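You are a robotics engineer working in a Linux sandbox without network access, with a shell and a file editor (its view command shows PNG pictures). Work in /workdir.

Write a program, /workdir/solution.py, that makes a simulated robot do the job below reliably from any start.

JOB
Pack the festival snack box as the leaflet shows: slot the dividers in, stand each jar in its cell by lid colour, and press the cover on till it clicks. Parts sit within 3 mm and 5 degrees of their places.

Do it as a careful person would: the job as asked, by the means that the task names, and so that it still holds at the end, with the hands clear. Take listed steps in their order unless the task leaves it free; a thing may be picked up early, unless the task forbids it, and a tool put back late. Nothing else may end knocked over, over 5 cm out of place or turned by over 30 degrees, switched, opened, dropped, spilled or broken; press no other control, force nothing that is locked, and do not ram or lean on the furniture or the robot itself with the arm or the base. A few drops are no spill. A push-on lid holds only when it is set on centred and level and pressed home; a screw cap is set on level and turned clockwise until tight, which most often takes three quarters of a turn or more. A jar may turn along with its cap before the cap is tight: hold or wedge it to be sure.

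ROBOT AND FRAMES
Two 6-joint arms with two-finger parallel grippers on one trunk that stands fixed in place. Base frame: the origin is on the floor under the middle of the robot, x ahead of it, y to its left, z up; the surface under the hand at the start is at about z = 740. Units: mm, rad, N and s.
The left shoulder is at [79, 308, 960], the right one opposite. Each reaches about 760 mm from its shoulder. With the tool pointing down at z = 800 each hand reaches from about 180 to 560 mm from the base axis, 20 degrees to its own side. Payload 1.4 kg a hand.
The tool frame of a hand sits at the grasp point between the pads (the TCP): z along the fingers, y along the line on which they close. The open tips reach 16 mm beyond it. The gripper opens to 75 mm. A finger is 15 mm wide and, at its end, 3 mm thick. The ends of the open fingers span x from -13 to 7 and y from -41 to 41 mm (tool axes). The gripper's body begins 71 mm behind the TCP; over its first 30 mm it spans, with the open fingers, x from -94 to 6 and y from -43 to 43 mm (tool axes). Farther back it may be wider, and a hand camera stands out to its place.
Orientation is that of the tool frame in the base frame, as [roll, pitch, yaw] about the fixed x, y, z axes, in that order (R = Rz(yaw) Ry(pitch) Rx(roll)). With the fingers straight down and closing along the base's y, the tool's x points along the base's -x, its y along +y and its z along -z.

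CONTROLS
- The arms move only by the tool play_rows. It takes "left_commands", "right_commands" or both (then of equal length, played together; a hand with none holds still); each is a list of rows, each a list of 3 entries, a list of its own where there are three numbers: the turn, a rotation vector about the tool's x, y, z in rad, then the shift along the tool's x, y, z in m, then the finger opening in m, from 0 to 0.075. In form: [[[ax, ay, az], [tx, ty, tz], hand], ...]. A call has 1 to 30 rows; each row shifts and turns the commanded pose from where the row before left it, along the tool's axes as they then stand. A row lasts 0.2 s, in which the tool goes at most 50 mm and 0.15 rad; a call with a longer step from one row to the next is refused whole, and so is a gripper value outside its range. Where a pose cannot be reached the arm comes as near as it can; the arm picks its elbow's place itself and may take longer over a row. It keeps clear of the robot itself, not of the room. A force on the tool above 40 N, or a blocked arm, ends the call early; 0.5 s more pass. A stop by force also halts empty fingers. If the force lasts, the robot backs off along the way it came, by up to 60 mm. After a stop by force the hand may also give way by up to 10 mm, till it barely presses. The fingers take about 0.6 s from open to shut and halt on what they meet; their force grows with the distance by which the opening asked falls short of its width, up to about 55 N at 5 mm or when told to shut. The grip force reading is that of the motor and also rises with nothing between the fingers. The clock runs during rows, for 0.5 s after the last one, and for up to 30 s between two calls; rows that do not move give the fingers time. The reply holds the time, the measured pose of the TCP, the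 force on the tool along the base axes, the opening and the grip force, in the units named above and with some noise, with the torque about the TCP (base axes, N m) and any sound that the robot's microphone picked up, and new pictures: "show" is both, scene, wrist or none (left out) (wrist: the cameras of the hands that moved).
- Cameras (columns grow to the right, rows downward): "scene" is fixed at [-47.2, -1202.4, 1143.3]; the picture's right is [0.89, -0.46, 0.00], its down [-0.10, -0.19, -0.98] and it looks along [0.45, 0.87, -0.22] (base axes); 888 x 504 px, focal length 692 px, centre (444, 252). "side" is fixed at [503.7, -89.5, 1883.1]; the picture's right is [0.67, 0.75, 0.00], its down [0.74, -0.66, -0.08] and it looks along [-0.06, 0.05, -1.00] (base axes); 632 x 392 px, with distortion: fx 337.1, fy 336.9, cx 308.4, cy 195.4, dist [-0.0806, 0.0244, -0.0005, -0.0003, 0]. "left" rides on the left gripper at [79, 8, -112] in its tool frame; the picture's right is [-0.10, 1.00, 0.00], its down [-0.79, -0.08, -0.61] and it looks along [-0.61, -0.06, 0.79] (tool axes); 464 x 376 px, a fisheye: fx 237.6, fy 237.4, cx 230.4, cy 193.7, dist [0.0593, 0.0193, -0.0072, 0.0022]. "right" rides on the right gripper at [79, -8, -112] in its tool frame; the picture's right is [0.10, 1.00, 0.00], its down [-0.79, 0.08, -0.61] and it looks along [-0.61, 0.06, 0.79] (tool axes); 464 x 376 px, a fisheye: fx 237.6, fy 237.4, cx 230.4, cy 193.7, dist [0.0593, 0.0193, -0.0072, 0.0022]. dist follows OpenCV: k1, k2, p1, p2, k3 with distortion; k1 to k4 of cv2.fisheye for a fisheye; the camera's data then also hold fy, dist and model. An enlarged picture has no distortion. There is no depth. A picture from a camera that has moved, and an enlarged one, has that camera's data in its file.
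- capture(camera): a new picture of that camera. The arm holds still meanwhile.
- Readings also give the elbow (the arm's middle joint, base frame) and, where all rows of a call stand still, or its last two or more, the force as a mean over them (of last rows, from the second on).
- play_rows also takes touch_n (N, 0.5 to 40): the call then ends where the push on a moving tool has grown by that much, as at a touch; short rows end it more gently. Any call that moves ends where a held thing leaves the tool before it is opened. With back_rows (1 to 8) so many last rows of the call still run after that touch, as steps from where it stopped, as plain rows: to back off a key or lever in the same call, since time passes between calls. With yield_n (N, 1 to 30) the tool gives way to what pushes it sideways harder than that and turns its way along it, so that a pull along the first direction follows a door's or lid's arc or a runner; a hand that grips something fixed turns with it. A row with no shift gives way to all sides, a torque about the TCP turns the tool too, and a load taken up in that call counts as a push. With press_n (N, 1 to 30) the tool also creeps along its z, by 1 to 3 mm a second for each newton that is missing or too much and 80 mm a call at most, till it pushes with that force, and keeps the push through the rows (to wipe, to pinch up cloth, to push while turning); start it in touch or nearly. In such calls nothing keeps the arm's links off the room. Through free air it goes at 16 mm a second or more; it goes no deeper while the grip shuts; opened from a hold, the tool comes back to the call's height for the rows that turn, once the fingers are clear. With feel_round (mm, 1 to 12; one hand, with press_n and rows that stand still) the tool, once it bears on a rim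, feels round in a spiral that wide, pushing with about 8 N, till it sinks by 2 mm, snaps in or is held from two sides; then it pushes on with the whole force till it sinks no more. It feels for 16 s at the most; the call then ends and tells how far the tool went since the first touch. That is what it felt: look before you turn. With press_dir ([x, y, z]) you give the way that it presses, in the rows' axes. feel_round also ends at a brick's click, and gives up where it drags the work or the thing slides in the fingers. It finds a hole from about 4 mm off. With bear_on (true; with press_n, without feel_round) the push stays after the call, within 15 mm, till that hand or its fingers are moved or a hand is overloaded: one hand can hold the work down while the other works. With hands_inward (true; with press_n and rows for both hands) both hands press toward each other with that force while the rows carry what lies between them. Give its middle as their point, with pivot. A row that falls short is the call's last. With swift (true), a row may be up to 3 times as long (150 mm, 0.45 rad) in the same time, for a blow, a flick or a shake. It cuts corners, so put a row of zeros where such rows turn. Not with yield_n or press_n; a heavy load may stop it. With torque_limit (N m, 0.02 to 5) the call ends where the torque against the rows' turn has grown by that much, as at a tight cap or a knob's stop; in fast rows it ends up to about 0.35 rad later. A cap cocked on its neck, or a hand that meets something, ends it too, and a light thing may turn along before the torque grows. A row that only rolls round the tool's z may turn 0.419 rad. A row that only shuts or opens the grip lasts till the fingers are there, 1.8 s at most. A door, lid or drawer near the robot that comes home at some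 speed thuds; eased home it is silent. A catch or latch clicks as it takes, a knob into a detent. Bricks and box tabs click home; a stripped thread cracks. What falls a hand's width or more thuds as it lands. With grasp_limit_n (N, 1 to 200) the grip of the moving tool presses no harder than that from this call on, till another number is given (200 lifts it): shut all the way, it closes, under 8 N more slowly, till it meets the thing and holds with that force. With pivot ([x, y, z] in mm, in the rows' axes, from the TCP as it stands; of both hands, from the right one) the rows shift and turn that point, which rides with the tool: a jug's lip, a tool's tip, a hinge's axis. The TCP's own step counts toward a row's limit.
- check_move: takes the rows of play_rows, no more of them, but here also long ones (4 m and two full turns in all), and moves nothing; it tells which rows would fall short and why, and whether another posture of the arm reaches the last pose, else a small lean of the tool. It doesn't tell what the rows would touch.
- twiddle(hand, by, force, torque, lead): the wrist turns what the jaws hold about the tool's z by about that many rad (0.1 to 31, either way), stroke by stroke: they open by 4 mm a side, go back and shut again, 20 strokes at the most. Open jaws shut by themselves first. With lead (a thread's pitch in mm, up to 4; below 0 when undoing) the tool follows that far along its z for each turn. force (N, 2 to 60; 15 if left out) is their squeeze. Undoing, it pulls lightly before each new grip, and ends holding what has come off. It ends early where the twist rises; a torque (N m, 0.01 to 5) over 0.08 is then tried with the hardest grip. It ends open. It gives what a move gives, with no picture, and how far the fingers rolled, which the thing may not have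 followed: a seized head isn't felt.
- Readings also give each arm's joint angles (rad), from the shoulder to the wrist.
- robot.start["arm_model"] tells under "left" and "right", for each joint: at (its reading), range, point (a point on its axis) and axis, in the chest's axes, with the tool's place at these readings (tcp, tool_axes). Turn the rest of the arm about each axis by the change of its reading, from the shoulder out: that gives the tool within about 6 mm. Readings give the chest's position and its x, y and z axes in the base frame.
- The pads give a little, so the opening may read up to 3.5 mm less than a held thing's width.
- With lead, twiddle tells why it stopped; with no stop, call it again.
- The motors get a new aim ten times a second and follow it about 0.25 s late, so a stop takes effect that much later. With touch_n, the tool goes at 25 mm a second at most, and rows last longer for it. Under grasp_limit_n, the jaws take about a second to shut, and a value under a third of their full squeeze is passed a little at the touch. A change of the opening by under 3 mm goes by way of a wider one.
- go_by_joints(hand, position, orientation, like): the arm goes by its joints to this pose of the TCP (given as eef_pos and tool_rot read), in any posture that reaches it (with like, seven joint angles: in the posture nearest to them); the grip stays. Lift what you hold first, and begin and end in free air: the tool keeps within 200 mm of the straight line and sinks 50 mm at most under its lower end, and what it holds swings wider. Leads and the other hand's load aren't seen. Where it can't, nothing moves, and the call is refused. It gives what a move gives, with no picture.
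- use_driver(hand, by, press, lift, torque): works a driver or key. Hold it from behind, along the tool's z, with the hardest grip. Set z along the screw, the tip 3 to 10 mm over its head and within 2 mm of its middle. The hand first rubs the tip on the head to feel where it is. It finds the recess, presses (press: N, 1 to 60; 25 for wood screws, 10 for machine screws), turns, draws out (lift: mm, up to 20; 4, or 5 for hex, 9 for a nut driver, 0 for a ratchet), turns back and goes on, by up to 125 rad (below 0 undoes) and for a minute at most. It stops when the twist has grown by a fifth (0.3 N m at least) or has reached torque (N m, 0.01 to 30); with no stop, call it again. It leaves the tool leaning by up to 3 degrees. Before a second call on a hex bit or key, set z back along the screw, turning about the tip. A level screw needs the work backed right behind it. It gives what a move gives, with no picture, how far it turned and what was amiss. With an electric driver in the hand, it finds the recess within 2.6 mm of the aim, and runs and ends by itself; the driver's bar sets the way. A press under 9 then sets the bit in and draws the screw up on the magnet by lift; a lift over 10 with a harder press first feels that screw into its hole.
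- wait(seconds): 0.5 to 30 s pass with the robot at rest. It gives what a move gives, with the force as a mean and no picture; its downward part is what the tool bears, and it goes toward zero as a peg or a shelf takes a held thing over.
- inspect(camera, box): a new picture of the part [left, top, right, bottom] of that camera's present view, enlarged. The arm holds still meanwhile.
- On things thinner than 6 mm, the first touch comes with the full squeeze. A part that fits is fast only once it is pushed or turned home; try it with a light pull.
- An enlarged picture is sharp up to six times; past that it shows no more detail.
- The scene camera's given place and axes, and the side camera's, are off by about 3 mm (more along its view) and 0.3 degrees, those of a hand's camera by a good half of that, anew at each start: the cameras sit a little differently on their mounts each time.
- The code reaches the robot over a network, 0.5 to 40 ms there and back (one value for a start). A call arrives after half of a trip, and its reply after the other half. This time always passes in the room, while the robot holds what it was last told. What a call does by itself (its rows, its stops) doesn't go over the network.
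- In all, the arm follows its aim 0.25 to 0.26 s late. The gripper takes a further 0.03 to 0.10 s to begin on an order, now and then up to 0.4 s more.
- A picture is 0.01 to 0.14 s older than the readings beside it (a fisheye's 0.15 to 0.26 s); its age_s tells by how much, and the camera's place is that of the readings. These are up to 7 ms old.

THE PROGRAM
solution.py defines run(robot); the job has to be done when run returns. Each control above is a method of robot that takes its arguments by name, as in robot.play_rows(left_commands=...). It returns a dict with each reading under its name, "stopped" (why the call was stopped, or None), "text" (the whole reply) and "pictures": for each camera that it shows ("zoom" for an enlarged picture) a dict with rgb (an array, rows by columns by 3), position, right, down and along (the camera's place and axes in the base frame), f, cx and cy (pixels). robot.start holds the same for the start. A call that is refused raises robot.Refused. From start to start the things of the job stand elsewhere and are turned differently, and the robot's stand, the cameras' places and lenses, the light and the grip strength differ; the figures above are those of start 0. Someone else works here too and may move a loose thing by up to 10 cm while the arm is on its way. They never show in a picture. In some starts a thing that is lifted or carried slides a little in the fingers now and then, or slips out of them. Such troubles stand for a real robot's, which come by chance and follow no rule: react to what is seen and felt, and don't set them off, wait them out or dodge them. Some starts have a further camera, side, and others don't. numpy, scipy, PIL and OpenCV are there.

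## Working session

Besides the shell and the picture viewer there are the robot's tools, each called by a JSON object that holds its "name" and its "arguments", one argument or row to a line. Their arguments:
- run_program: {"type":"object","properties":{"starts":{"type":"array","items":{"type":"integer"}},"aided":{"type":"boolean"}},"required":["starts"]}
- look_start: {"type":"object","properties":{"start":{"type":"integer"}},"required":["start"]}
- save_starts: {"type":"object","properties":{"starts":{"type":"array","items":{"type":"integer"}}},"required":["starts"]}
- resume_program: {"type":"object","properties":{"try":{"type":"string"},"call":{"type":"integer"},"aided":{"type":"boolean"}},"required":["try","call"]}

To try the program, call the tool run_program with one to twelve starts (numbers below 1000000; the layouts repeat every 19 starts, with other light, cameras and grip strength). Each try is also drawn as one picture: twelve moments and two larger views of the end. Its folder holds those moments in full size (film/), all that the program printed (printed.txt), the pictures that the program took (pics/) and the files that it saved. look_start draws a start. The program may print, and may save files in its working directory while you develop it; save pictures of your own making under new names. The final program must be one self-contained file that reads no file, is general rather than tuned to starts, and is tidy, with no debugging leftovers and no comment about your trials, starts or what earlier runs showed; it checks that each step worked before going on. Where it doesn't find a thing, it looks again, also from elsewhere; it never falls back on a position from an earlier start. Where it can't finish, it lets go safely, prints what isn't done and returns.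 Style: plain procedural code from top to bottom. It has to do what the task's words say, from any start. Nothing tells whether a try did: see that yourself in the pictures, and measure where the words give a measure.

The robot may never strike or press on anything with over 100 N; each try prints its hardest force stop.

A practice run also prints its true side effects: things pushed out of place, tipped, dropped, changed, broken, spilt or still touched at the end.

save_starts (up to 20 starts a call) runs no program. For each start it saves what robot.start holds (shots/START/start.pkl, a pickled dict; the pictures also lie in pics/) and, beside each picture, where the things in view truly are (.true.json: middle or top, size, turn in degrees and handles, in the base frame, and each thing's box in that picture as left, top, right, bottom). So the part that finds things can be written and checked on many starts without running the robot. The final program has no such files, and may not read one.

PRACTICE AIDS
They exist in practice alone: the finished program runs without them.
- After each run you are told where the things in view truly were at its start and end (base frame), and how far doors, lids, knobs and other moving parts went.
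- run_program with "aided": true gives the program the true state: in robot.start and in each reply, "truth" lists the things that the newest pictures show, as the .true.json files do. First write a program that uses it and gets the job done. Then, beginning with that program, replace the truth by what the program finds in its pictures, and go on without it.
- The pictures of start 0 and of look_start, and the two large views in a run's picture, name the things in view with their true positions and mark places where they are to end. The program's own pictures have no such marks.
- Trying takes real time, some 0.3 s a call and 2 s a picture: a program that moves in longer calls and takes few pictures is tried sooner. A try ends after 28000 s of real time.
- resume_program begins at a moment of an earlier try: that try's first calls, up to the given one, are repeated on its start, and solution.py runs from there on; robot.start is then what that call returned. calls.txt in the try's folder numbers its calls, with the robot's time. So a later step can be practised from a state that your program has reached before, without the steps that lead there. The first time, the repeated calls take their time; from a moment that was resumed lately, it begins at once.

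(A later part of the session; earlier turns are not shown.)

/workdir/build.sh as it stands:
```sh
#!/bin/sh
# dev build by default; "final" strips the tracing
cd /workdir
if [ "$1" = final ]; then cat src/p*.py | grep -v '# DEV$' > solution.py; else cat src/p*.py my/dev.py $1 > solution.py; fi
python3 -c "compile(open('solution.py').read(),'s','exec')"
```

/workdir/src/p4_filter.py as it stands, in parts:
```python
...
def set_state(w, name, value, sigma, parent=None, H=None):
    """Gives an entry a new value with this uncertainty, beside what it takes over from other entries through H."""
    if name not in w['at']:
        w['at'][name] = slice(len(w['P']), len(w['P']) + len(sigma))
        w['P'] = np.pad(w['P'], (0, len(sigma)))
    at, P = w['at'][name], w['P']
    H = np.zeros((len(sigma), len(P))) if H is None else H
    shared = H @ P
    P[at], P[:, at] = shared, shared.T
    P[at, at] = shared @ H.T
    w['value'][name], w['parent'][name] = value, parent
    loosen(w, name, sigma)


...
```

```bash
cd /workdir && cat src/p5_motion.py src/p6_find.py
```

```text
# ---------------------------------------------------------------- moving

SAG = np.radians([0, -0.2, -0.2, 0, 0, 0])
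DRAG = 0.88                   # share of the band by which a moving joint trails
STIFFNESS = np.array([80, 80, 80, 10, 10, 10]) * 1000.0
CRUISE = BOARD + 145


class Slipped(Exception):
    """The part has left the fingers."""


def joints_for(w, hand, T, rough=False):
    """The joint readings at which the tool truly is at T."""
    true = inverse(hand, shift(*SHOULDER[hand]) @ inv(w['value'][hand + ' shoulder']) @ T)
    errors = w['value'][hand + ' joints']
    return true - (errors[:6] if rough else joint_terms(hand, true - errors[:6], np.zeros(6)) @ errors)


def note_reply(w, hand, reply):
    arm = w['arm'][hand]
    q = read_joints(reply, hand)
    note_joints(w, hand, q, inverse(hand, arm['command']) - SAG - q)
    arm.update(width=reply[hand + '_width'], force=np.array(reply[hand + '_force']))
    w['clicks'] += 'click' in reply['text']


def reset_command(w, hand):
    """After a stop the commanded pose is not known; this sets it to where the tool is."""
    arm = w['arm'][hand]
    arm['command'] = forward(hand, arm['q'])
    try:
        note_reply(w, hand, w['robot'].go_by_joints(
            hand=hand, position=arm['command'][:3, 3].tolist(),
            orientation=Rotation.from_matrix(arm['command'][:3, :3]).as_euler('xyz').tolist()))
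    except w['robot'].Refused:
        pass


def play(w, hand, aims):
    """Commands these joint angles in turn, and lets the arm come to rest. False if the robot stopped short."""
    arm, steps, done = w['arm'][hand], [], True
    for aim in aims:
        goal = forward(hand, aim + SAG + arm['weight'] * jacobian(hand, aim, PAD)[2] / STIFFNESS)
        way = untwist(inv(arm['command']) @ goal)
        for left in range(int(max(length(way[:3]) / 48, length(way[3:]) / 0.145)) + 1, 0, -1):
            steps.append((untwist(inv(arm['command']) @ goal) / left / [1000, 1000, 1000, 1, 1, 1]).round(4))
            arm['command'] = arm['command'] @ frame(rot(steps[-1][3:]), steps[-1][:3] * 1000)
    rows = [[step[3:].tolist(), step[:3].tolist(), arm['gap'] / 1000] for step in steps + [np.zeros(6)] * 3]
    while rows and done:
        reply = w['robot'].play_rows(**{hand + '_commands': rows[:30]})
        note_reply(w, hand, reply)
        rows, done = rows[30:], not reply['stopped'] and 'out of reach' not in reply['text']
    if not done:
        reset_command(w, hand)
    if arm['holds'] and arm['width'] < 0.3 * GRIP_WIDTH[w['kind'][arm['holds']]]:
        forget(w, arm['holds'])
        arm.update(holds=None, weight=0.0)
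        raise Slipped
    return done


def set_gap(w, hand, gap):
    w['arm'][hand]['gap'] = gap
    play(w, hand, [])


def leg(w, hand, start, goal, speed, straight=True):
    """Joint angles, one set a row, that ease the tool from start to goal. speed: mm a row at the most."""
    way = untwist(inv(start) @ goal)
    share = np.linspace(0, 1, int(1.5 * max(length(way[:3]) / speed, length(way[3:]) / 0.13)) + 4)[1:, None]
    share = share ** 2 * (3 - 2 * share)
    if straight:
        return [joints_for(w, hand, start @ twist(way * s)) for s in share]
    return list(joints_for(w, hand, start) * (1 - share) + joints_for(w, hand, goal) * share)


def follow(w, hand, path, wiggle=0.0):
    """Takes the joints along a path, each led by what its friction takes. A wiggle of the wrist helps a part to slide in."""
    arm, aims = w['arm'][hand], []
    lead = arm['lead'] - arm['weight'] * jacobian(hand, arm['q'], PAD)[2] / STIFFNESS
    sense = np.clip(lead / band(hand, arm['q']) / DRAG, -1, 1)
    for row, (last, q) in enumerate(itertools.pairwise([joints_for(w, hand, pose(w, hand))] + path)):
        sense = np.clip(sense + (q - last) / 0.0015, -1, 1)
        if wiggle:
            sense[3:] = wiggle * (-1) ** row * (row < len(path) - 1)
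        aims.append(q + sense * DRAG * (band(hand, q) - w['value'][hand + ' joints'][18:24]))
    return play(w, hand, aims)


def move(w, hand, goal, speed=15.0, wiggle=0.0):
    return follow(w, hand, leg(w, hand, pose(w, hand), goal, speed), wiggle)


def misfit(T, goal, points):
    """How far the points lie from where they would be at the goal: sideways, and in height."""
    miss = apply(T, points) - apply(goal, points)
    return length(miss[:, :2], 1).max(), np.abs(miss[:, 2]).max()


def settle(w, hand, goal, points, within):
    """Brings these points of the tool to the goal: a fading to and fro of the command frees the sticking joints."""
    for _ in range(4):
        here = pose(w, hand)
        sideways, height = misfit(here, goal, points)
        if sideways < within and height < within + 1.5:
            return True
        if sideways > 5 or height > 5:
            move(w, hand, goal)
            continue
        free = np.array([1, 1, -1, 1, 1, 1] if sideways > 3 or height > within + 1.0 else [1, 0, 0, 1, 1, 1])
        q = joints_for(w, hand, here)
        step = joints_for(w, hand, goal) - q
        if not free.all():
            J = np.vstack([jacobian(hand, q, point)[:3] * [[1], [1], [0.3]] for point in points]) / np.sqrt(len(points))
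            J = np.vstack([J, 20 * jacobian(hand, q)[3:]])
            step = np.linalg.lstsq(J * free, J @ step, rcond=1e-6)[0]
        swings = np.linspace(2.2, 1.0, 10) * (-1) ** np.arange(10)
        play(w, hand, [q] + [q + step + swing * band(hand, q) * free for swing in swings] + [q + step])
    return False


def hand_points(w, hand, gap):
    """Points on the fingers, the gripper's body and the camera, in the tool's frame."""
    points = [corners((-94, -44, 6), (-58, -20, 20, 58), (-71, -110)),
              w['arm'][hand]['lens'][:3, 3] + corners((-16, 0, 16), (-16, 16), (-16, 0, 16))]
    for z in (16, 8, 0, -10, -20, -32, -45, -60):
        back, thick = -2 - 0.75 * (16 - z), 3.5 + 0.35 * (16 - z)
        points += [corners((back, (back + 7) / 2, 7), (s * gap / 2, s * (gap / 2 + thick)), (z,)) for s in (-1, 1)]
    return np.vstack(points)


def obstacles(w, without=None):
    """The planes that bound each thing standing about, and the board."""
    return [np.array([[0, 0, 1, -BOARD]])] + [
        piece['planes'] @ inv(w['value'][name]) for name, kind in w['kind'].items()
        if name != without and w['parent'][name] is None for piece in BULK[kind]]


def clearance(points, things):
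    planes = np.vstack(things)
    firsts = np.cumsum([0] + [len(thing) for thing in things[:-1]])
    return np.maximum.reduceat(points @ planes[:, :3].T + planes[:, 3], firsts, axis=1).min()


def raised(T, height):
    return shift(z=max(height - T[2, 3], 0)) @ T


def rest_pose(hand):
    return frame(tool_axes(0.9 * SIDE[hand]), SHOULDER[hand] + [130, 200 * SIDE[hand], 20])


def travel(w, hand, goal):
    """Takes the hand to the goal over the top of everything."""
    for _ in range(3):
        here = pose(w, hand)
        if length((here - goal)[:2, 3]) < 10 and length(untwist(inv(here) @ goal)[3:]) < 0.1:
            return move(w, hand, goal, 25)
        start, end = raised(here, CRUISE), raised(goal, CRUISE)
        path = leg(w, hand, here, start, 35) if here[2, 3] < CRUISE - 5 else []
        path += leg(w, hand, start, end, 42, straight=False)
        path += leg(w, hand, end, goal, 25) if goal[2, 3] < CRUISE else []
        if follow(w, hand, path):
            return True
    return False


def park(w, hand):
    if length((pose(w, hand) - rest_pose(hand))[:3, 3]) > 40:
        travel(w, hand, rest_pose(hand))


def strain(w, hand, T):
    """How awkward a pose is for the arm; infinite out of reach."""
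    q = joints_for(w, hand, T, rough=True)
    if np.any(q < JOINT_RANGE[0]) or np.any(q > JOINT_RANGE[1]):
        return np.inf
    return (max(-0.6 - q[2], 0) / 0.3) ** 2 + q[4] ** 2 + 0.1 * q[5] ** 2


def view_pose(w, hand, point, distance, turn, tilt, things):
    """The steepest pose from which the hand's camera sees the point past the fingers, or None."""
    heading = np.arctan2(*(point - SHOULDER[hand])[1::-1]) + turn
    for tilt in np.arange(tilt, 0.95, 0.05):
        R = tool_axes(heading, tilt)
        T = frame(R, point - R @ (w['arm'][hand]['lens'][:3, 3] + distance * np.array([-0.31, 0, 0.95])))
        T = raised(T, BOARD + 110)
        if strain(w, hand, T) < 1.5 and clearance(apply(T, hand_points(w, hand, 75)), things) > 25:
            return T
    return None


def view(w, hand, point, distance, turn=0.0, tilt=0.0):
    """Goes and looks at a point. Gives the picture, or None if the hand has no view of it."""
    goal = view_pose(w, hand, np.array(point), distance, turn, tilt, obstacles(w))
    if goal is None:
        return None
    park(w, OTHER[hand])
    w['arm'][hand]['gap'] = 75.0
    travel(w, hand, goal)
    return look(w, hand)


def watch(w, hand, point):
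    """Brings the other hand's camera to where it sees this hand's work from the side. False if there is no such place."""
    helper, held = OTHER[hand], w['arm'][hand]['holds']
    busy = [(hand, piece) for piece in hand_shape(75)] + ([(held, BLOCK[w['kind'][held]])] if held else [])
    things = obstacles(w) + [piece['planes'] @ inv(pose(w, name)) - [0, 0, 0, 45] for name, piece in busy]
    for distance in (380, 430, 480, 540):
        goal = view_pose(w, helper, point, distance, 0, 0.65, things)
        if goal is not None:
            w['arm'][helper]['gap'] = 75.0
            if length((pose(w, helper) - goal)[:3, 3]) > 20:
                travel(w, helper, goal)
            return True
    return False


# ---------------------------------------------------------------- finding the parts

GRID = 2.0
GRID_X, GRID_Y = np.arange(150, 870, GRID), np.arange(-700, 800, GRID)
# Seen from above, each kind is a patch: its height, its half sizes, and the step in which its turn is tried.
PATCH = dict(box=(15, 84, 113, 0.1), cover=(2, 92, 122, 0.035), long=(28, 115, 1.5, 0.025), short=(16, 86, 5, 0.06),
             **{colour: (49, 21, 21, np.pi) for colour in COLOURS})

# What it takes to believe in a part: the uncertainty of its patch, the share and count of marks on edges, the distance.
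PROOF = dict(box=([15, 15, 0, 0, 0, 0.08], 0.5, 150, 800), cover=([4, 4, 0, 0, 0, 0.03], 0.55, 150, 480),
             long=([2, 2, 0, 0, 0, 0.02], 0.55, 65, 450), short=([6, 4, 0, 0, 0, 0.04], 0.65, 60, 450),
             **dict.fromkeys(COLOURS, ([3, 3, 0, 0, 0, 0], 0.8, 24, 450)))


def evidence(pic, kind):
    """How much each pixel looks like a part of this kind."""
    rgb = cv2.GaussianBlur(pic['rgb'], (0, 0), 0.8)
    tints = tint(rgb)
    if kind in ('long', 'cover'):
        level = np.log(rgb.min(2) + 8) if kind == 'long' else np.ascontiguousarray(tints[..., 1])
        ridge = np.tanh(cv2.morphologyEx(level, cv2.MORPH_TOPHAT, np.ones((11, 11))) / 0.2)
        return ridge * likeness(tints, PAINT_NUMBER['bright' if kind == 'long' else 'gold'])
    paint = PAINT_NUMBER[dict(box='gold', short='orange').get(kind, kind)]
    return likeness(tints, paint) * np.clip(tints @ USUAL[paint] / (USUAL[paint] @ USUAL[paint]) / 0.6, 0, 1)


def stencil(kind, yaw):
    """Weights that reward evidence on the kind's patch and punish it just around."""
    _, half_x, half_y, _ = PATCH[kind]
    size = int(np.hypot(half_x, half_y) / GRID) + 6
    x, y = np.mgrid[-size:size + 1, -size:size + 1] * GRID
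    beyond = np.maximum(np.abs(x * np.cos(yaw) + y * np.sin(yaw)) - half_x, np.abs(y * np.cos(yaw) - x * np.sin(yaw)) - half_y)
    if kind in COLOURS:
        beyond = np.hypot(x, y) - half_x
    if kind == 'cover':
        beyond = np.abs(beyond) - 2.5
    on, around = beyond < 0.5, (beyond > 4) & (beyond < 10)
    return (on / on.sum() - 0.8 * around / around.sum()).astype(np.float32)


def candidates(w, pic, kind):
    """Poses at which a part of this kind may stand, the likeliest first."""
    height, half_x, half_y, step = PATCH[kind]
    ground = np.stack(np.meshgrid(GRID_X, GRID_Y, [BOARD + height], indexing='ij'), -1)[:, :, 0]
    uv = project(pic, apply(inv(pose(w, pic['camera']) @ pic['turn']), ground))
    chart = sample(evidence(pic, kind).astype(np.float32), uv) * in_picture(pic, uv)
    best, best_yaw = np.full(chart.shape, -1.0), np.zeros(chart.shape)
    for yaw in np.arange(-np.pi / 2, np.pi / 2, step):
        match = cv2.filter2D(chart, -1, stencil(kind, yaw), borderType=cv2.BORDER_CONSTANT)
        best_yaw[match > best] = yaw
        best = np.maximum(best, match)
    found = []
    while best.max() > 0.2 and len(found) < 8:
        at = np.unravel_index(best.argmax(), best.shape)
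        found.append(shift(*ground[at][:2], BOARD, best_yaw[at]))
        near = np.abs(apply(inv(found[-1]), ground))
        best[(near[..., 0] < 1.5 * half_x) & (near[..., 1] < half_y + 12)] = -1
    return found


def by_notches(w, pic, T):
    """Shifts a long divider along itself onto the three notches in its top edge. None if they are not there."""
    x, y = np.arange(-100, 101), np.arange(-2.5, 3, 0.5)
    strip = np.stack(np.meshgrid(x, y, [DIVIDER_HEIGHT]), -1)[:, :, 0]
    uv = project(pic, apply(inv(pose(w, pic['camera']) @ pic['turn']) @ T, strip))
    level = cv2.blur(np.log(sample(pic['rgb'], uv).min(2) + 8), (3, 3))
    depth = (np.minimum(np.roll(level, 7, 1), np.roll(level, -7, 1)) - level).max(0)
    weakest = np.min([np.roll(depth, k * int(PITCH)) for k in (-1, 0, 1)], 0) * (np.abs(x) < 25)
    return T @ shift(x[weakest.argmax()]) if weakest.max() > 0.08 and in_picture(pic, uv).all() else None


def overlaps(w, kind, T):
    """Whether a part at T would stand in a known one."""
    core = apply(T, np.vstack([FEET[kind] * share + [0, 0, 10] for share in (0, 0.2, 0.4, 0.6)]))
    return any(clearance(core, [BLOCK[other]['planes'] @ inv(pose(w, name))]) < 5 for name, other in w['kind'].items())


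def missing(w, kind=None):
    return [name for name in w['wanted'] if name not in w['kind'] and kind in (None, w['wanted'][name])]


def discover(w, pic):
    """Looks in a picture for the parts whose places are not known."""
    for kind in dict.fromkeys(w['wanted'][name] for name in missing(w)):
        sigma, share, count, farthest = PROOF[kind]
        for T in candidates(w, pic, kind):
            T = by_notches(w, pic, T) if kind == 'long' else T
            if (T is None or not missing(w, kind) or overlaps(w, kind, T)
                    or length((T - pose(w, pic['camera']))[:3, 3]) > farthest):
                continue
            name = missing(w, kind)[0]
            if kind == 'box':
                set_state(w, name, T, sigma)
            else:
                set_by_box(w, name, inv(pose(w, 'box')) @ T, sigma)
            w['kind'][name], w['doubts'][name] = kind, 0
            if not measure(w, pic, name, share, count):
                del w['kind'][name]


def nearer_hand(point):
    return min(HANDS, key=lambda hand: length(point - SHOULDER[hand]))


def search(w, points, kind=None, distance=330.0):
    """Looks at these points, and then again from other sides, until no part of this kind is missing."""
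    for (turn, tilt), point in itertools.product(((0, 0), (0.6, 0.2), (-0.6, 0.1)), points):
        if missing(w, kind):
            view(w, nearer_hand(point), point, distance, turn, tilt)
    return not missing(w, kind)


def find_box(w):
    """Finds the box and calibrates both arms on it."""
    w['wanted'] = {'box': 'box'}
    if not search(w, [np.array([x, y, BOARD]) for x in (520, 380, 640) for y in (80, -120, 280, -320)], distance=450):
        return False
    for hand in HANDS:
        for distance, turn, tilt in ((330, 0, 0.1), (230, 0.7 * SIDE[hand], 0), (230, -0.6 * SIDE[hand], 0)):
            view(w, hand, pose(w, 'box')[:3, 3], distance, turn, tilt)
    return True


def find_parts(w, kind=None):
    """Looks for the missing parts: where they were lost from sight, and then all round the box."""
    lost_at = [w['lost_at'][name] for name in missing(w, kind) if name in w['lost_at']]
    around = [(-90, -230), (-90, -370), (70, -350), (70, -210), (-160, 1), (-140, 270), (0, 270), (0, 0), (-60, 430), (0, -500)]
    return search(w, lost_at, kind) or search(w, [apply(pose(w, 'box'), [x, y, 0]) for x, y in around], kind)


# ---------------------------------------------------------------- reading the leaflet

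def panel_outlines(w, pic):
    """The corners of each dark four-sided patch behind the box: top left, top right, bottom right, bottom left."""
    camera = inv(pose(w, 'box')) @ pose(w, pic['camera']) @ pic['turn']
    whiteness = cv2.GaussianBlur(pic['rgb'].min(2), (0, 0), 0.8)
    for level in np.geomspace(45, 200, 12):
        mask = cv2.morphologyEx((whiteness < level).astype(np.uint8), cv2.MORPH_OPEN, np.ones((3, 3)))
        for contour in cv2.findContours(mask, cv2.RETR_LIST, cv2.CHAIN_APPROX_SIMPLE)[0]:
            hull = cv2.convexHull(contour)
            quad = cv2.approxPolyDP(hull, 0.025 * cv2.arcLength(hull, True), True)[:, 0].astype(np.float32)
            if len(quad) == 4 and cv2.contourArea(contour) > max(1200, 0.85 * cv2.contourArea(hull)):
                rays = np.c_[(quad - pic['centre']) / pic['f'], np.ones(4)] @ camera[:3, :3].T
                if np.all(rays[:, 0] > 0.05):
                    left, up = (rays[:, 1:] / rays[:, :1]).T
                    by_height = np.argsort(-up)
                    yield quad[sorted(by_height[:2], key=lambda i: -left[i]) + sorted(by_height[2:], key=lambda i: left[i])]


def read_panel(pic, quad):
    """The lid colours in the leaflet's view from above, far row first and from the left. None for any other patch."""
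    frame_corners = np.float32([(1, 1), (1, -1), (-1, -1), (-1, 1)]) * np.float32(BOX[:2])
    warp = cv2.getPerspectiveTransform(frame_corners, quad)
    crossings = corners((PITCH / 2, -PITCH / 2), (PITCH, 0, -PITCH), (0,))[:, :2]
    patch = corners((-1, 0, 1), (-1, 0, 1), (0,))[:, :2]
    spots = np.vstack([CELLS[:, None] + 8 * patch, crossings[:, None] + 4 * patch, 1.15 * frame_corners[:, None] + patch])
    tints = tint(sample(cv2.GaussianBlur(pic['rgb'], (0, 0), 0.8), cv2.perspectiveTransform(spots, warp)))
    hues = USUAL[[PAINT_NUMBER[colour] for colour in COLOURS]]
    votes = np.argmax((tints[:-4] - np.median(tints[-4:], (0, 1))) @ hues.T / length(hues, 1), 2)
    lids, between = votes[:len(CELLS)], votes[len(CELLS):]
    if np.all(lids == lids[:, :1]) and np.mean(between == COLOURS.index('yellow')) > 0.9 and len(set(lids[:, 0])) > 2:
        return [COLOURS[vote] for vote in lids[:, 0]]
    return None


def read_leaflet(w):
    """Looks along the leaflet behind the box until its view from above can be read."""
    for y, tilt, hand in itertools.product((0, 150, -150, 300), (0.45, 0.7), HANDS[::-1]):
        pic = view(w, hand, apply(pose(w, 'box'), [BOX[0] + 60, y, 40]), 300, 0.4 * SIDE[hand], tilt)
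        for quad in panel_outlines(w, pic) if pic else ():
            colours = read_panel(pic, quad)
            if colours:
                return colours
    return None
```

```bash
cd /workdir && cat src/p7_plan.py src/p8_steps.py
```

```text
# ---------------------------------------------------------------- choosing a grasp

GRIP_HEIGHT = dict(long=20.5, short=20.5, cover=58.0, **dict.fromkeys(COLOURS, 44.5))
GRIP_WIDTH = dict(long=3.0, short=3.0, cover=30.0, **dict.fromkeys(COLOURS, 44.0))
OPEN_GAP = dict(long=20.0, short=20.0, cover=55.0, **dict.fromkeys(COLOURS, 53.0))
WEIGHT = dict(long=0.2, short=0.15, cover=1.9, **dict.fromkeys(COLOURS, 0.45))


def grip_frame(kind, heading, tilt, along=0.0):
    """The tool's pose in the frame of the part that it holds."""
    R = tool_axes(heading, tilt)
    return frame(R, [along, 0, GRIP_HEIGHT[kind]] - R @ PAD)


def pose_cost(w, hand, T, points, things):
    cost = strain(w, hand, T)
    if cost == np.inf:
        return cost
    room = clearance(apply(T, points), things)
    return max(cost, strain(w, hand, shift(z=38) @ T)) + (max(7 - room, 0) / 3) ** 2 if room > -1 else np.inf


def plan_transfer(w, name, source, goal):
    """The easiest way to take a part from source to goal: its cost, the hand, and the tool's pose at each end."""
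    kind, things = w['kind'][name], obstacles(w, name)
    headings = np.arange(24) * np.pi / 12
    turns = [shift(yaw=turn) for turn in (headings if kind in COLOURS else (0, np.pi))]
    if kind in COLOURS:
        grips = itertools.product([0], np.arange(0, 0.95, 0.1), [0], [0])
    elif kind == 'cover':
        grips = itertools.product(headings[:12], np.arange(0, 0.75, 0.1), [0], [0])
    else:
        alongs = (-20, -42, -74, 20) if kind == 'long' else (0, -52)
        grips = itertools.product([0], np.arange(0, 0.75, 0.1), alongs, sorted(np.arange(-5, 6) * 0.03, key=abs))
    points = {hand: hand_points(w, hand, OPEN_GAP[kind]) for hand in HANDS}
    best = dict(cost=np.inf)
    for hand, (heading, tilt, along, lean) in itertools.product(HANDS, grips):
        plan = dict(cost=2 * tilt ** 2 + (along / 60) ** 2 + (along > 0) + 50 * abs(lean), name=name, hand=hand, lean=abs(lean))
        grip = grip_frame(kind, heading, tilt, along)
        for end, T in (('put', goal), ('take', source)):
            if plan['cost'] < best['cost']:
                poses = [T @ turn @ frame(rot([lean * (end == 'put'), 0, 0]), 0) @ grip for turn in turns]
                costs = [pose_cost(w, hand, tool, points[hand], things) for tool in poses]
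                plan.update({'cost': plan['cost'] + min(costs), end: poses[np.argmin(costs)]})
        if plan['cost'] < best['cost']:
            best = plan
    return best


def plan_relay(w, name, goal):
    """A free spot among the parts at which one hand can leave a jar for the other, and the way there."""
    box = pose(w, 'box')
    area = ConvexHull(np.vstack([apply(T, FEET[kind])[:, :2] for kind, T in w['layout']])).equations
    racks = [BLOCK[kind]['planes'] @ inv(T) for kind, T in w['layout'] if kind in HALF_LENGTH]
    things = obstacles(w, name)[1:] + racks + [BLOCK['box']['planes'] @ inv(box)]
    spots = [box @ shift(x, y) for x in range(-200, 100, 20) for y in range(-400, 400, 20)]
    spots = [T for T in spots if np.max(area @ [*T[:2, 3], 1]) < -JAR[0] and clearance(T[None, :3, 3], things) > 2 * JAR[0]]
    for T in sorted(spots, key=lambda T: max(length(T[:3, 3] - SHOULDER[hand]) for hand in HANDS))[:15]:
        plan = plan_transfer(w, name, pose(w, name), T)
        if plan['cost'] + plan_transfer(w, name, T, goal)['cost'] < np.inf:
            return inv(box) @ T, plan
    return None, dict(cost=np.inf)


# ---------------------------------------------------------------- taking and putting

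def attach(w, name, hand):
    """From now on the part rides with the tool; the pads have centred it and set it straight between them."""
    T, H = relate(w, hand, name)
    kind = w['kind'][name]
    held = apply(inv(T), PAD) * [kind in HALF_LENGTH, 0, 1]
    across = T[1, :3] * [kind not in HALF_LENGTH, 1, 0]
    R = rot(np.cross(T[:3, :3] @ across / length(across), [0, 1, 0])) @ T[:3, :3]
    T = frame(R, apply(T, held) * [1, 0, 1] - R @ held)
    A = adjoint(inv(T) @ shift(*PAD))
    turn = 0.012 if kind in HALF_LENGTH else 0.02
    set_state(w, name, T, [0.7, 0.3, 0.7, turn, turn, turn], hand, A @ np.diag([1, 0, 1, 0, 1, 0]) @ np.linalg.inv(A) @ H)
    w['arm'][hand].update(holds=name, weight=WEIGHT[kind])


def take(w, name, hand, tool):
    """Picks a part up. False if it is not where the grasp was planned for, or is not in the fingers."""
    kind, arm = w['kind'][name], w['arm'][hand]
    known = {other: pose(w, other) for other in w['kind']}
    grip = inv(known[name]) @ tool
    park(w, OTHER[hand])
    arm['gap'] = 75.0
    travel(w, hand, shift(z=55) @ tool)
    arm['gap'] = OPEN_GAP[kind]
    if name not in look(w, hand)['seen'] or name not in w['kind']:
        return False
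    if any(other not in w['kind'] or length((pose(w, other) - T)[:3, 3]) > 12 for other, T in known.items()):
        return False
    move(w, hand, pose(w, name) @ grip)
    settle(w, hand, pose(w, name) @ grip, PAD + corners((-20, 20), (0,), (0,)), 2.0)
    if name in look(w, hand)['seen'] and length((pose(w, name) - known[name])[:3, 3]) < 12:
        settle(w, hand, pose(w, name) @ grip, PAD + corners((-20, 20), (0,), (0,)), 2.0)
        set_gap(w, hand, 0.0)
        if max(GRIP_WIDTH[kind] - 5, 0.9) < arm['width'] < GRIP_WIDTH[kind] + 3:
            attach(w, name, hand)
            return True
        set_gap(w, hand, OPEN_GAP[kind])
    move(w, hand, shift(z=55) @ pose(w, hand))
    return False


def let_go(w, hand, place, sigma):
    """Opens the fingers and rises; the part is then expected at this place."""
    arm = w['arm'][hand]
    name = arm['holds']
    arm.update(holds=None, weight=0.0)
    set_by_box(w, name, place, sigma)
    set_gap(w, hand, OPEN_GAP[w['kind'][name]])
    move(w, hand, shift(z=55) @ pose(w, hand))


def turned_for(w, hand, place, tool):
    """The place for the held part, turned by the part's symmetry so that the tool gets the planned heading."""
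    name = w['arm'][hand]['holds']
    turn = yaw_of(inv(pose(w, 'box') @ place) @ tool @ w['value'][name])
    return place @ shift(yaw=turn if w['kind'][name] in COLOURS else np.pi * np.round(turn / np.pi))


def tool_for(w, hand, place, height=0.0):
    return shift(z=height) @ pose(w, 'box') @ place @ inv(w['value'][w['arm'][hand]['holds']])


def look_with_both(w, hand, name, watched):
    """Whether the hand's own camera or that of the watching hand finds the part."""
    seen = look(w, hand)['seen']
    if watched and name in w['kind']:
        seen |= look(w, OTHER[hand], pose(w, name)[:3, 3], 85)['seen']
    return name in seen and name in w['kind']


def line_up(w, hand, place, height, within, watched=False):
    """Holds the part at this height above its place, until the pictures show it there."""
    name = w['arm'][hand]['holds']
    feet = FEET[w['kind'][name]]
    for _ in range(4):
        look_with_both(w, hand, name, watched)
        sideways, up = misfit(place_of(w, name), shift(z=height) @ place, feet)
        if sideways < within + 0.4 and up < within + 1.8:
            return True
        settle(w, hand, tool_for(w, hand, place, height), apply(w['value'][name], feet), within)
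    return False


def push(w, hand, forces, wiggle=0.0):
    """Bears straight down through the pads, a row for each force. Each joint is led by its share."""
    q = w['arm'][hand]['q']
    lead = -jacobian(hand, q, PAD)[2] / STIFFNESS
    swing = wiggle * band(hand, q) * [1, 0, 0, 1, 1, 1]
    return play(w, hand, [q + lead * force + swing * (-1) ** i for i, force in enumerate(forces)] + [q + lead * forces[-1]])


def off_by(w, name, place):
    """How far a part is from its place: a jar by its middle, other parts by their worst corner."""
    T = inv(place) @ place_of(w, name)
    if w['kind'][name] in COLOURS:
        return length(T[:3, 3])
    return max(misfit(T, shift(yaw=np.pi * np.round(yaw_of(T) / np.pi)), FEET[w['kind'][name]]))


def put_jar(w, name, hand, place, plan):
    travel(w, hand, tool_for(w, hand, place, 45))
    line_up(w, hand, place, 45, 4.0)
    move(w, hand, tool_for(w, hand, place, 2.5), 12)
    line_up(w, hand, place, 2.5, 0.8)
    let_go(w, hand, shift(*place_of(w, name)[:2, 3], place[2, 3]), [2, 2, 0, 0, 0, 0])
    return look_with_both(w, hand, name, False) and off_by(w, name, place) < 2.0


def put_divider(w, name, hand, place, plan):
    lean = np.copysign(plan['lean'], (plan['put'] @ w['value'][name])[2, 1])
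    held = place @ frame(rot([lean, 0, 0]), 0)
    held = shift(*(place - held)[:3, 2] * 7) @ held
    depth = 15 if lean else 0
    travel(w, hand, tool_for(w, hand, held, 45))
    watched = watch(w, hand, apply(pose(w, 'box') @ place, [0, 0, 30]))
    for _ in range(4):
        loosen(w, name, 0.6 * np.array(SLIDE))
        line_up(w, hand, held, 34, 0.9, watched)
        move(w, hand, tool_for(w, hand, held, depth - 2), 4, wiggle=1.6)
        if not lean:
            push(w, hand, [2, 4, 6, 6, 6, 3, 0], wiggle=1.6)
        look_with_both(w, hand, name, watched)
        if misfit(place_of(w, name), shift(z=depth) @ held, FEET[w['kind'][name]])[1] < (8 if lean else 2.5):
            break
        move(w, hand, tool_for(w, hand, held, 36), 10)
    else:
        return False
    let_go(w, hand, shift(z=depth / 3) @ place, [0.4, 0.3, 0.4 + depth / 3, 0.01, 0.003 + depth / 400, 0.002])
    return look_with_both(w, hand, name, watched) and off_by(w, name, place) < 2.0


def put_cover(w, name, hand, place, plan):
    """Hooks the cover over one corner of the box, draws it against the walls, lays it level and presses it home."""
    corner = np.array([-1, -SIDE[hand], 0])
    slope = corner * 3.0 / COVER
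    tipped = shift(z=BOX[2]) @ frame(rot([-slope[1], slope[0], 0]), 0) @ shift(yaw=yaw_of(place))
    travel(w, hand, tool_for(w, hand, tipped, 40))
    watched = watch(w, hand, apply(pose(w, 'box'), [0, 0, 40]))
    loosen(w, name, [2, 0, 2, 0.02, 0.03, 0.02])
    line_up(w, hand, tipped, 40, 3.0, watched)
    for _ in range(4):
        line_up(w, hand, shift(*2 * corner) @ tipped, 8, 1.2, watched)
        move(w, hand, tool_for(w, hand, shift(*2 * corner) @ tipped, -2), 3, wiggle=1.6)
        look_with_both(w, hand, name, watched)  # DEV
        move(w, hand, tool_for(w, hand, shift(*-5 * corner) @ tipped, -4), 1.5, wiggle=2.0)
        look_with_both(w, hand, name, watched)  # DEV
        move(w, hand, tool_for(w, hand, shift(*-2 * corner) @ place, -3), 1.5, wiggle=2.0)
        push(w, hand, [2, 4, 4, 4, 2, 1], wiggle=2.0)
        look_with_both(w, hand, name, watched)
        if off_by(w, name, place) < LEDGE - 2.5:
            break
        move(w, hand, tool_for(w, hand, tipped, 10), 8)
    else:
        return False
    clicks = w['clicks']
    for force in (8, 12, 16, 20, 25, 30):
        if w['clicks'] == clicks:
            push(w, hand, [force - 3, force, force])
    push(w, hand, [8, 4, 0])
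    let_go(w, hand, place, [0.7, 0.7, 2, 0.01, 0.01, 0.005])
    return look_with_both(w, hand, name, watched) and off_by(w, name, place) < 2.5 and w['clicks'] > clicks


def pack(w, kind, place):
    """Brings a part of this kind to its place in the box, and tries again until the pictures show it there."""
    put = put_jar if kind in COLOURS else put_cover if kind == 'cover' else put_divider
    for _ in range(6):
        find_parts(w, kind)
        goal = pose(w, 'box') @ place
        loose = [name for name in w['kind'] if w['kind'][name] == kind and name not in w['packed']]
        loose = [name for name in loose if np.all(np.abs(place_of(w, name)[:2, 3]) < BOX[:2])] or loose
        if not loose:
            return False
        target, plan = place, min((plan_transfer(w, name, pose(w, name), goal) for name in loose), key=lambda plan: plan['cost'])
        for name in loose:
            if plan['cost'] == np.inf and kind in COLOURS:
                target, plan = plan_relay(w, name, goal)
        if plan['cost'] == np.inf:
            return False
        name, hand = plan['name'], plan['hand']
        try:
            if not take(w, name, hand, plan['take']):
                if name in w['kind']:
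                    loosen(w, name, [2, 2, 0, 0, 0, 0.01])
            elif put(w, name, hand, turned_for(w, hand, target, plan['put']), plan) and target is place:
                w['packed'][name] = place
                return True
            elif w['arm'][hand]['holds']:
                return False
        except Slipped:
            pass
    return False


def run(robot):
    w = new_world(robot)
    if not find_box(w):
        return
    colours = read_leaflet(w)
    steps = [('long', shift(x, 0, FLOOR, np.pi / 2)) for x in (PITCH / 2, -PITCH / 2)]
    steps += [('short', shift(0, y, FLOOR)) for y in (-PITCH, 0, PITCH)]
    steps += [(colour, shift(*cell, FLOOR)) for colour, cell in zip(colours, CELLS)]
    steps += [('cover', shift(z=BOX[2] - LEDGE))]
    w['wanted'].update({f'{kind} {number}': kind for number, (kind, _) in enumerate(steps)})
    find_parts(w)
    w['layout'] = [(kind, pose(w, name)) for name, kind in w['kind'].items()]
    for kind, place in steps:
        if not pack(w, kind, place):
            print('failed', kind)
            if any(arm['holds'] for arm in w['arm'].values()):
                return
    for hand in HANDS:
        park(w, hand)
```

```bash
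cd /workdir && cat my/dev.py my/dbg.py my/show.py my/fake.py; ./build.sh; python3 -m pyflakes solution.py 2>&1 | head; python3 my/fake.py 2>&1 | tail -20
```

```text
# ======== development only: tracing
import os,pickle,time,inspect as _insp,traceback
np.set_printoptions(precision=1,suppress=True,linewidth=250)
_T=dict(n=0,f=None,truth=None,t0=time.time(),reply={},clock=0)
def _tr(*a):
    if _T['f'] is None: _T['f']=open('trace.txt','w')
    print(_T['n'],*a,file=_T['f'],flush=True)
def _v(T): d=untwist(T);return f"{d[:3]}{np.degrees(d[3:])}"
class _Robot:
    def __init__(s,r): s.r=r;s.start=r.start;s.Refused=r.Refused
    def __getattr__(s,k):
        def f(**kw):
            _T['n']+=1
            try: r=getattr(s.r,k)(**kw)
            except s.Refused as e: _tr('REFUSED',k,e);raise
            _T['reply']=r;_T['clock']=r.get('clock',_T['clock'])
            if r.get('stopped'): _tr('STOP',r['stopped'])
            for l in r['text'].splitlines():
                if any(x in l for x in('sound','click','thud','out of reach','crack')): _tr('NOTE',l)
            return r
        return f
def _wrap(name,after=None,before=None):
    f=globals()[name]
    def g(*a,**k):
        b=before(*a,**k) if before else None
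        r=f(*a,**k)
        if after: after(r,b,*a,**k)
        return r
    globals()[name]=g
def _snap(w): return pickle.dumps({k:v for k,v in w.items() if k!='robot'})
def _after_look(pic,b,w,hand,*a,**k):
    r=_T['reply'];shot={k:v for k,v in r['pictures']['zoom'].items() if k!='rgb'}
    with open('snaps.pkl','ab') as f: pickle.dump(dict(n=_T['n'],w=b,hand=hand,shot=shot,truth=r.get('truth')),f)
    s=' '.join(f"{n.replace(' ','')}{'' if ok else '!'}:{f['share']:.2f}/{f['marks']}"+(f"/z{length(f['z']):.0f}" if length(f['z'])>3 else '') for n,ok,f,d in pic.get('fits',[]) if f['marks']>=10 and (not ok or length(f['z'])>3 or n in('box',_T.get('name'))))
    n=_T.get('name')
    if n in w['kind']:
        T=pose(w,n);k=w['kind'][n];c=apply(place_of(w,n),[0,0,26 if k in COLOURS else 14])
        s+=f" | at {c} tilt{np.degrees(T[2,:2])}"
        if _T.get('goal') is not None and length((T-_T['goal'])[:2,3])<20: s+=f" off{(place_of(w,n)-_T['place'])[:3,3]}"
        tr=[t for t in r.get('truth') or [] if 'centre' in t]
        if tr:
            t=min(tr,key=lambda t:length(t['centre']-_T['origin']-c))['centre']-_T['origin']
            if length(t-c)<20 and k!='cover': s+=f" E{c-t}"
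        if w['parent'][n]: s+=f" pad{apply(inv(w['value'][n]),PAD)}"
    _tr('look',hand[0],s)
_wrap('look',_after_look,lambda w,*a,**k:_snap(w))
def _after_follow(r,b,w,hand,path,*a,**k):
    T=pose(w,hand);goal=_T['leg'];_tr('move',hand[0],len(path),goal[:3,3].round(),'err',(T-goal)[:3,3],np.degrees(rotvec(T[:3,:3]@goal[:3,:3].T)),'F',w['arm'][hand]['force'].round(),'w',w['arm'][hand]['width'])
_wrap('follow',_after_follow)
_wrap('leg',lambda r,b,w,hand,start,goal,*a,**k:_T.update(leg=goal))
def _after_play(r,b,w,hand,aims):
    a=w['arm'][hand]
    with open('plays.pkl','ab') as f: pickle.dump(dict(n=_T['n'],hand=hand,q0=b,aims=np.array(aims),q=a['q'],lead=a['lead'],kind=w['kind'].get(a['holds']),weight=a['weight'],force=a['force'],ok=r,by=[f.function for f in _insp.stack(0)[2:9] if f.function!='g']),f)
_wrap('play',_after_play,lambda w,hand,aims:w['arm'][hand]['q'])
_wrap('forget',lambda r,b,w,name:_tr('FORGET',name,w['lost_at'][name]))
_wrap('read_leaflet',lambda r,b,w:_tr('LEAFLET',r and ''.join(c[0] for c in r)))
_wrap('plan_relay',lambda r,b,*a:_tr('RELAY',r[0] is not None and r[0][:2,3],r[1]['cost']))
for _p in ('put_jar','put_divider','put_cover'): _wrap(_p,lambda r,b,w,name,hand,place,plan:_tr('PUT',name,r,'cost',round(plan['cost'],1),'lean',plan['lean'],'off',name in w['kind'] and (place_of(w,name)-place)[:3,3]))
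_wrap('settle',lambda r,b,w,hand,goal,pts,within:_T['n']>b[0] and _tr('settle',hand[0],r,_T['n']-b[0],np.array(b[1]),np.array(misfit(pose(w,hand),goal,pts))),lambda w,hand,goal,pts,within:(_T['n'],misfit(pose(w,hand),goal,pts)))
_wrap('push',lambda r,b,w,hand,forces,*a,**k:_tr('push',max(forces),'d',(pose(w,hand)-b[1])[:3,3],'F',w['arm'][hand]['force']),lambda w,hand,*a,**k:(w['arm'][hand]['q'],pose(w,hand)))
_wrap('set_gap',lambda r,b,w,hand,gap:_tr('gap',gap,w['arm'][hand]['width'],_T['reply'].get(hand+'_grasp_force'),'moved',(pose(w,hand)-b)[:3,3]),lambda w,hand,gap:pose(w,hand))
_wrap('discover',lambda r,b,w,pic,*a:len(b[0])<len(w['wanted']) and _tr('discover',[(n,pose(w,n)[:2,3].round().tolist()) for n in w['kind'] if n not in b[0]],'rejected',[(n,round(float(f['share']),2),f['count']) for n,ok,f,d in pic.get('fits',[])[b[1]:] if not ok and f['share']>.45],round(time.time()-b[2],1)),lambda w,pic,*a:(set(w['kind']),len(pic.get('fits',[])),time.time()))
def _before_take(w,name,hand,tool,*a):
    _T['name']=name;_tr('== TAKE',name,hand,tool[:3,3].round(),'tilt',round(np.degrees(np.arcsin(-tool[2,0]))),'heading',round(np.degrees(np.arctan2(-tool[0,1],tool[1,1]))),'t',_T['clock'])
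_wrap('take',lambda r,*a:r is True or _tr('TAKE ->',r),_before_take)
def _before_pack(w,kind,place,*a): _T['goal']=pose(w,'box')@place;_T['place']=place;_T['w']=w;_tr('==== PACK',kind,place[:2,3],'box',pose(w,'box')[:2,3],round(np.degrees(yaw_of(pose(w,'box'))),2))
_wrap('pack',lambda r,*a:r or _tr('PACK FAILED'),_before_pack)
_run=run
def run(robot):
    pickle.dump(robot.start,open('start.pkl','wb'))
    tr=[t['centre'] for t in robot.start.get('truth') or [] if 'long' in str(t.get('name',t))]
    _T['origin']=np.array(min(tr))+[175,0,-14] if tr else np.zeros(3)
    try: _run(_Robot(robot))
    finally: _tr('END real',round(time.time()-_T['t0']),'cpu',round(time.process_time()))
import sys,pickle,time,glob,types,copy,os,json
for _f in sorted(glob.glob('/workdir/src/p*.py')): exec(compile(open(_f).read(),_f,'exec'))
np.set_printoptions(precision=2,suppress=True,linewidth=180)
def draw(pic,txt='',sc=1):
    im=np.ascontiguousarray(pic['rgb'][:,:,::-1].astype(np.uint8))
    if sc!=1: im=cv2.resize(im,None,fx=sc,fy=sc,interpolation=cv2.INTER_CUBIC)
    for name,seen,f,d in pic.get('fits',[]):
        if d is None: continue
        for p,g in zip(*d[:2]): cv2.circle(im,tuple(np.rint(((p+.5)*sc-.5)*16).astype(int)),14,((255,255,0) if seen else (0,0,0)) if g else (255,0,255),-1,cv2.LINE_AA,4)
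    cv2.putText(im,txt,(3,im.shape[0]-8),0,.5,(255,255,255),1)
    return im
def mont(ims,cols=4,out='/workdir/my/a.png',sc=1):
    ims=list(ims);h=max(i.shape[0] for i in ims);W=max(i.shape[1] for i in ims)
    ims=[np.pad(i,((0,h-i.shape[0]),(0,W-i.shape[1]),(0,0))) for i in ims]
    while len(ims)%cols: ims.append(ims[0]*0)
    M=np.vstack([np.hstack(ims[i:i+cols]) for i in range(0,len(ims),cols)])
    cv2.imwrite(out,cv2.resize(M,None,fx=sc,fy=sc,interpolation=cv2.INTER_AREA))
KIND={'long divider':'long','short divider':'short','boondi jar':'blue','laddu jar':'yellow','murukku jar':'green','chegodi jar':'red'}
def snaps(run):
    run=glob.glob(f'/workdir/runs/{run}')[0];start=pickle.load(open(run+'/start.pkl','rb'))
    files=sorted(glob.glob(run+'/pics/*_zoom.png'),key=lambda f:int(os.path.basename(f).split('_')[0]))
    with open(run+'/snaps.pkl','rb') as f:
        for file in files:
            try: s=pickle.load(f)
            except EOFError: return
            s['run']=run;s['file']=file;s['start']=start;yield s
def load(s):
    w=pickle.loads(s['w']);w['robot']=types.SimpleNamespace(start=s['start'])
    f=s['file']
    return w,picture_of(w,s['hand'],dict(s['shot'],rgb=cv2.imread(f)[:,:,::-1]))
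exec(open('/workdir/my/dbg.py').read())
run=sys.argv[1];ns=list(map(int,sys.argv[2].split(',')));sc=float(sys.argv[3]) if len(sys.argv)>3 else 1;ims=[]
for s in snaps(run):
    if s['n'] in ns:
        w,pic=load(s)
        if len(sys.argv)<5: measure_all(w,pic)
        ims.append(draw(pic,str(s['n']),sc))
mont(ims,min(len(ims),int(4.1/sc)))
# a smoke test with a robot that follows its commands and shows one fixed picture
import os;os.makedirs('/tmp/f',exist_ok=True);os.chdir('/tmp/f')
exec(open('/workdir/solution.py').read())
class R:
    Refused=KeyError
    def __init__(s):
        s.start=pickle.load(open('/workdir/shots/12/start.pkl','rb'));s.T={h:forward(h,read_joints(s.start,h)) for h in HANDS}
        s.pic=[m for m in pickle.load(open('/workdir/runs/004_start12/log.pkl','rb')) if m['kind']=='pic' and m['cam']=='right']
    def play_rows(s,**k):
        r=dict(stopped=None,text='')
        for h in HANDS:
            for a,t,g in k.get(h+'_commands',[]):
                assert length(a)<=.15 and length(t)<=.05;s.T[h]=s.T[h]@frame(rot(a),np.array(t)*1000);r[h+'_width']=g*1000
            q=inverse(h,s.T[h])*[-SIDE[h],1,1,1,SIDE[h],SIDE[h]]+np.array([0,0,1,1,1,0])*np.pi/2
            r.update({h+'_joint angles':np.insert(q,2,0),h+'_eef_pos':s.T[h][:3,3],h+'_force':[0,0,0]})
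        return r
    def inspect(s,camera,box): return dict(text='',pictures=dict(zoom=s.pic[1]['pic']))
r=R();w=new_world(_Robot(r));print(find_box(w),pose(w,'box')[:3,3]);w["wanted"]={k:k for k in SHAPES};discover(w,look(w,"right"))
python3.13: No module named pyflakes
True [518.9  47.8 752. ]
Traceback (most recent call last):
  File "/workdir/my/fake.py", line 18, in <module>
    r=R();w=new_world(_Robot(r));print(find_box(w),pose(w,'box')[:3,3]);w["wanted"]={k:k for k in SHAPES};discover(w,look(w,"right"))
                                                                                                                     ~~~~^^^^^^^^^^^
  File "<string>", line 1289, in g
  File "<string>", line 585, in look
  File "<string>", line 1289, in g
  File "<string>", line 902, in discover
  File "<string>", line 491, in set_by_box
  File "<string>", line 442, in set_state
ValueError: matmul: Input operand 1 has a mismatch in its core dimension 0, with gufunc signature (n?,k),(k,m?)->(n?,m?) (size 96 is different from 90)
```

```bash
cd /workdir && python3 - <<'E'
import re
p='src/p4_filter.py';s=open(p).read()
s=s.replace("H = np.zeros((len(sigma), len(P))) if H is None else H\n","H = np.zeros((len(sigma), len(P))) if H is None else np.pad(H, ((0, 0), (0, len(P) - H.shape[1])))\n")
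open(p,'w').write(s)
E
cat > my/names.py <<'E'
# undefined / unused global names in solution.py
import ast,builtins,symtable,sys
src=open('/workdir/solution.py').read();top=symtable.symtable(src,'s','exec')
defined={s.get_name() for s in top.get_symbols() if s.is_assigned() or s.is_imported() or s.is_namespace()}
used=set()
def walk(t):
    for s in t.get_symbols():
        if s.is_referenced() and (s.is_global() or t is top): used.add(s.get_name())
        if t is not top and t.get_type()=='function' and s.is_local() and not s.is_referenced() and s.get_name()!='_' and not any(s.get_name() in [x.get_name() for x in c.get_symbols()] for c in t.get_children()) and not s.get_name().startswith('.'): print('unused local',t.get_name(),s.get_name())
    for c in t.get_children(): walk(c)
walk(top)
print('undefined',sorted(n for n in used-defined if not hasattr(builtins,n)))
print('unused',sorted(defined-used))
E
./build.sh final; python3 my/names.py; ./build.sh; python3 my/fake.py 2>&1 | tail -20; cat /tmp/f/trace.txt | tail -4
```

```text
unused local weight_torques centres
unused local weight_torques weights
unused local rings turn
unused local box_shape deep
unused local box_shape side
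unused local box_shape cut
unused local box_shape at
unused local long_shape bevel
unused local long_shape a
unused local long_shape b
unused local short_shape top
unused local short_shape cut
unused local edge_scores pic
unused local edge_scores line
unused local edge_scores along
unused local best_match padded
unused local scene_of without
unused local scene_of to_camera
unused local hand_points gap
unused local hand_points back
unused local hand_points thick
unused local obstacles without
unused local by_notches depth
unused local overlaps kind
unused local missing kind
unused local plan_transfer things
unused local plan_transfer points
unused local plan_transfer grip
unused local plan_transfer T
unused local plan_relay area
unused local plan_relay things
unused local push swing
unused local put_jar plan
unused local put_cover plan
undefined []
unused ['jar_shape', 'run']
True [518.9  47.8 752. ]
17 look r box:0.66/356
18 discover [('long', [382.0, 56.0]), ('red', [363.0, -118.0])] rejected [('green', 1.0, 21)] 5.3
18 look r box:0.66/356 short!:0.28/104 green!:1.00/21
18 discover [] rejected [('green', 1.0, 21)] 2.5
```

{"name": "run_program", "arguments": {
  "starts": [3,12],
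  "aided": true
}}

```text
start 3: the program ran to its end; ended at 1153 s after 372 calls; force stops 0; side effects: gift short2 is still touched; picture: runs/013_start3/film.png
truly, at the start (base frame, mm): long divider middle [292.0, 0.0, 766.0], turned -90.0 degrees; long divider middle [330.0, 0.0, 766.0], turned -90.0 degrees; short divider middle [282.0, 280.0, 766.0], turned -90.0 degrees; short divider middle [317.0, 280.0, 766.0], turned -90.0 degrees; short divider middle [352.0, 280.0, 766.0], turned -90.0 degrees; boondi jar middle [412.0, -325.0, 778.0], turned -90.0 degrees; laddu jar middle [546.0, -171.0, 778.0], turned 176.0 degrees; murukku jar middle [347.0, -242.0, 778.0], turned 1.0 degrees; chegodi jar middle [482.0, -313.0, 778.0], turned -42.0 degrees; murukku jar middle [445.0, -192.0, 778.0], turned 92.0 degrees; chegodi jar middle [264.0, -390.0, 778.0], turned 137.0 degrees; chegodi jar middle [583.0, -267.0, 778.0], turned -72.0 degrees; murukku jar middle [423.0, -428.0, 778.0], turned -118.0 degrees; chegodi jar middle [322.0, -175.0, 778.0], turned -90.0 degrees; murukku jar middle [545.0, -430.0, 778.0], turned -134.0 degrees; laddu jar middle [294.0, -315.0, 778.0], turned 2.0 degrees
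truly, at the end (base frame, mm): long divider middle [313.0, 5.0, 758.0], turned -90.0 degrees; long divider middle [496.0, -1.0, 770.0], turned -90.0 degrees; short divider middle [282.0, 280.0, 766.0], turned -90.0 degrees; short divider middle [317.0, 280.0, 766.0], turned -90.0 degrees; short divider middle [472.0, -65.0, 809.0], turned 0.0 degrees; boondi jar middle [412.0, -325.0, 778.0], turned -90.0 degrees; laddu jar middle [546.0, -171.0, 778.0], turned 176.0 degrees; murukku jar middle [347.0, -242.0, 778.0], turned 1.0 degrees; chegodi jar middle [482.0, -313.0, 778.0], turned -42.0 degrees; murukku jar middle [445.0, -192.0, 778.0], turned 92.0 degrees; chegodi jar middle [264.0, -390.0, 778.0], turned 137.0 degrees; chegodi jar middle [583.0, -267.0, 778.0], turned -72.0 degrees; murukku jar middle [423.0, -428.0, 778.0], turned -118.0 degrees; chegodi jar middle [322.0, -175.0, 778.0], turned -90.0 degrees; murukku jar middle [545.0, -430.0, 778.0], turned -134.0 degrees; laddu jar middle [294.0, -315.0, 778.0], turned 2.0 degrees
failed long
failed short

start 12: the program ran to its end; ended at 713 s after 292 calls; force stops 0; side effects: gift short2 is still touched; picture: runs/013_start12/film.png
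truly, at the start (base frame, mm): long divider middle [342.0, 50.0, 766.0], turned -90.0 degrees; long divider middle [380.0, 50.0, 766.0], turned -90.0 degrees; short divider middle [332.0, 330.0, 766.0], turned -90.0 degrees; short divider middle [367.0, 330.0, 766.0], turned -90.0 degrees; short divider middle [402.0, 330.0, 766.0], turned -90.0 degrees; boondi jar middle [462.0, -275.0, 778.0], turned -90.0 degrees; laddu jar middle [631.0, -121.0, 778.0], turned -120.0 degrees; murukku jar middle [382.0, -191.0, 778.0], turned 62.0 degrees; chegodi jar middle [624.0, -291.0, 778.0], turned 38.0 degrees; murukku jar middle [462.0, -125.0, 778.0], turned -90.0 degrees; chegodi jar middle [327.0, -353.0, 778.0], turned 101.0 degrees; chegodi jar middle [594.0, -192.0, 778.0], turned 22.0 degrees; murukku jar middle [473.0, -339.0, 778.0], turned 82.0 degrees; chegodi jar middle [372.0, -125.0, 778.0], turned -90.0 degrees; murukku jar middle [598.0, -370.0, 778.0], turned 159.0 degrees; laddu jar middle [404.0, -300.0, 778.0], turned -96.0 degrees
truly, at the end (base frame, mm): long divider middle [546.0, 50.0, 770.0], turned -90.0 degrees; long divider middle [488.0, 50.0, 770.0], turned -90.0 degrees; short divider middle [517.0, -8.0, 770.0], turned -180.0 degrees; short divider middle [517.0, 50.0, 770.0], turned 180.0 degrees; short divider middle [516.0, 110.0, 804.0], turned -180.0 degrees; boondi jar middle [462.0, -275.0, 778.0], turned -90.0 degrees; laddu jar middle [631.0, -121.0, 778.0], turned -120.0 degrees; murukku jar middle [382.0, -191.0, 778.0], turned 62.0 degrees; chegodi jar middle [624.0, -291.0, 778.0], turned 38.0 degrees; murukku jar middle [462.0, -125.0, 778.0], turned -90.0 degrees; chegodi jar middle [327.0, -353.0, 778.0], turned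 101.0 degrees; chegodi jar middle [594.0, -192.0, 778.0], turned 22.0 degrees; murukku jar middle [473.0, -339.0, 778.0], turned 82.0 degrees; chegodi jar middle [372.0, -125.0, 778.0], turned -90.0 degrees; murukku jar middle [598.0, -370.0, 778.0], turned 159.0 degrees; laddu jar middle [404.0, -300.0, 778.0], turned -96.0 degrees
failed short
```

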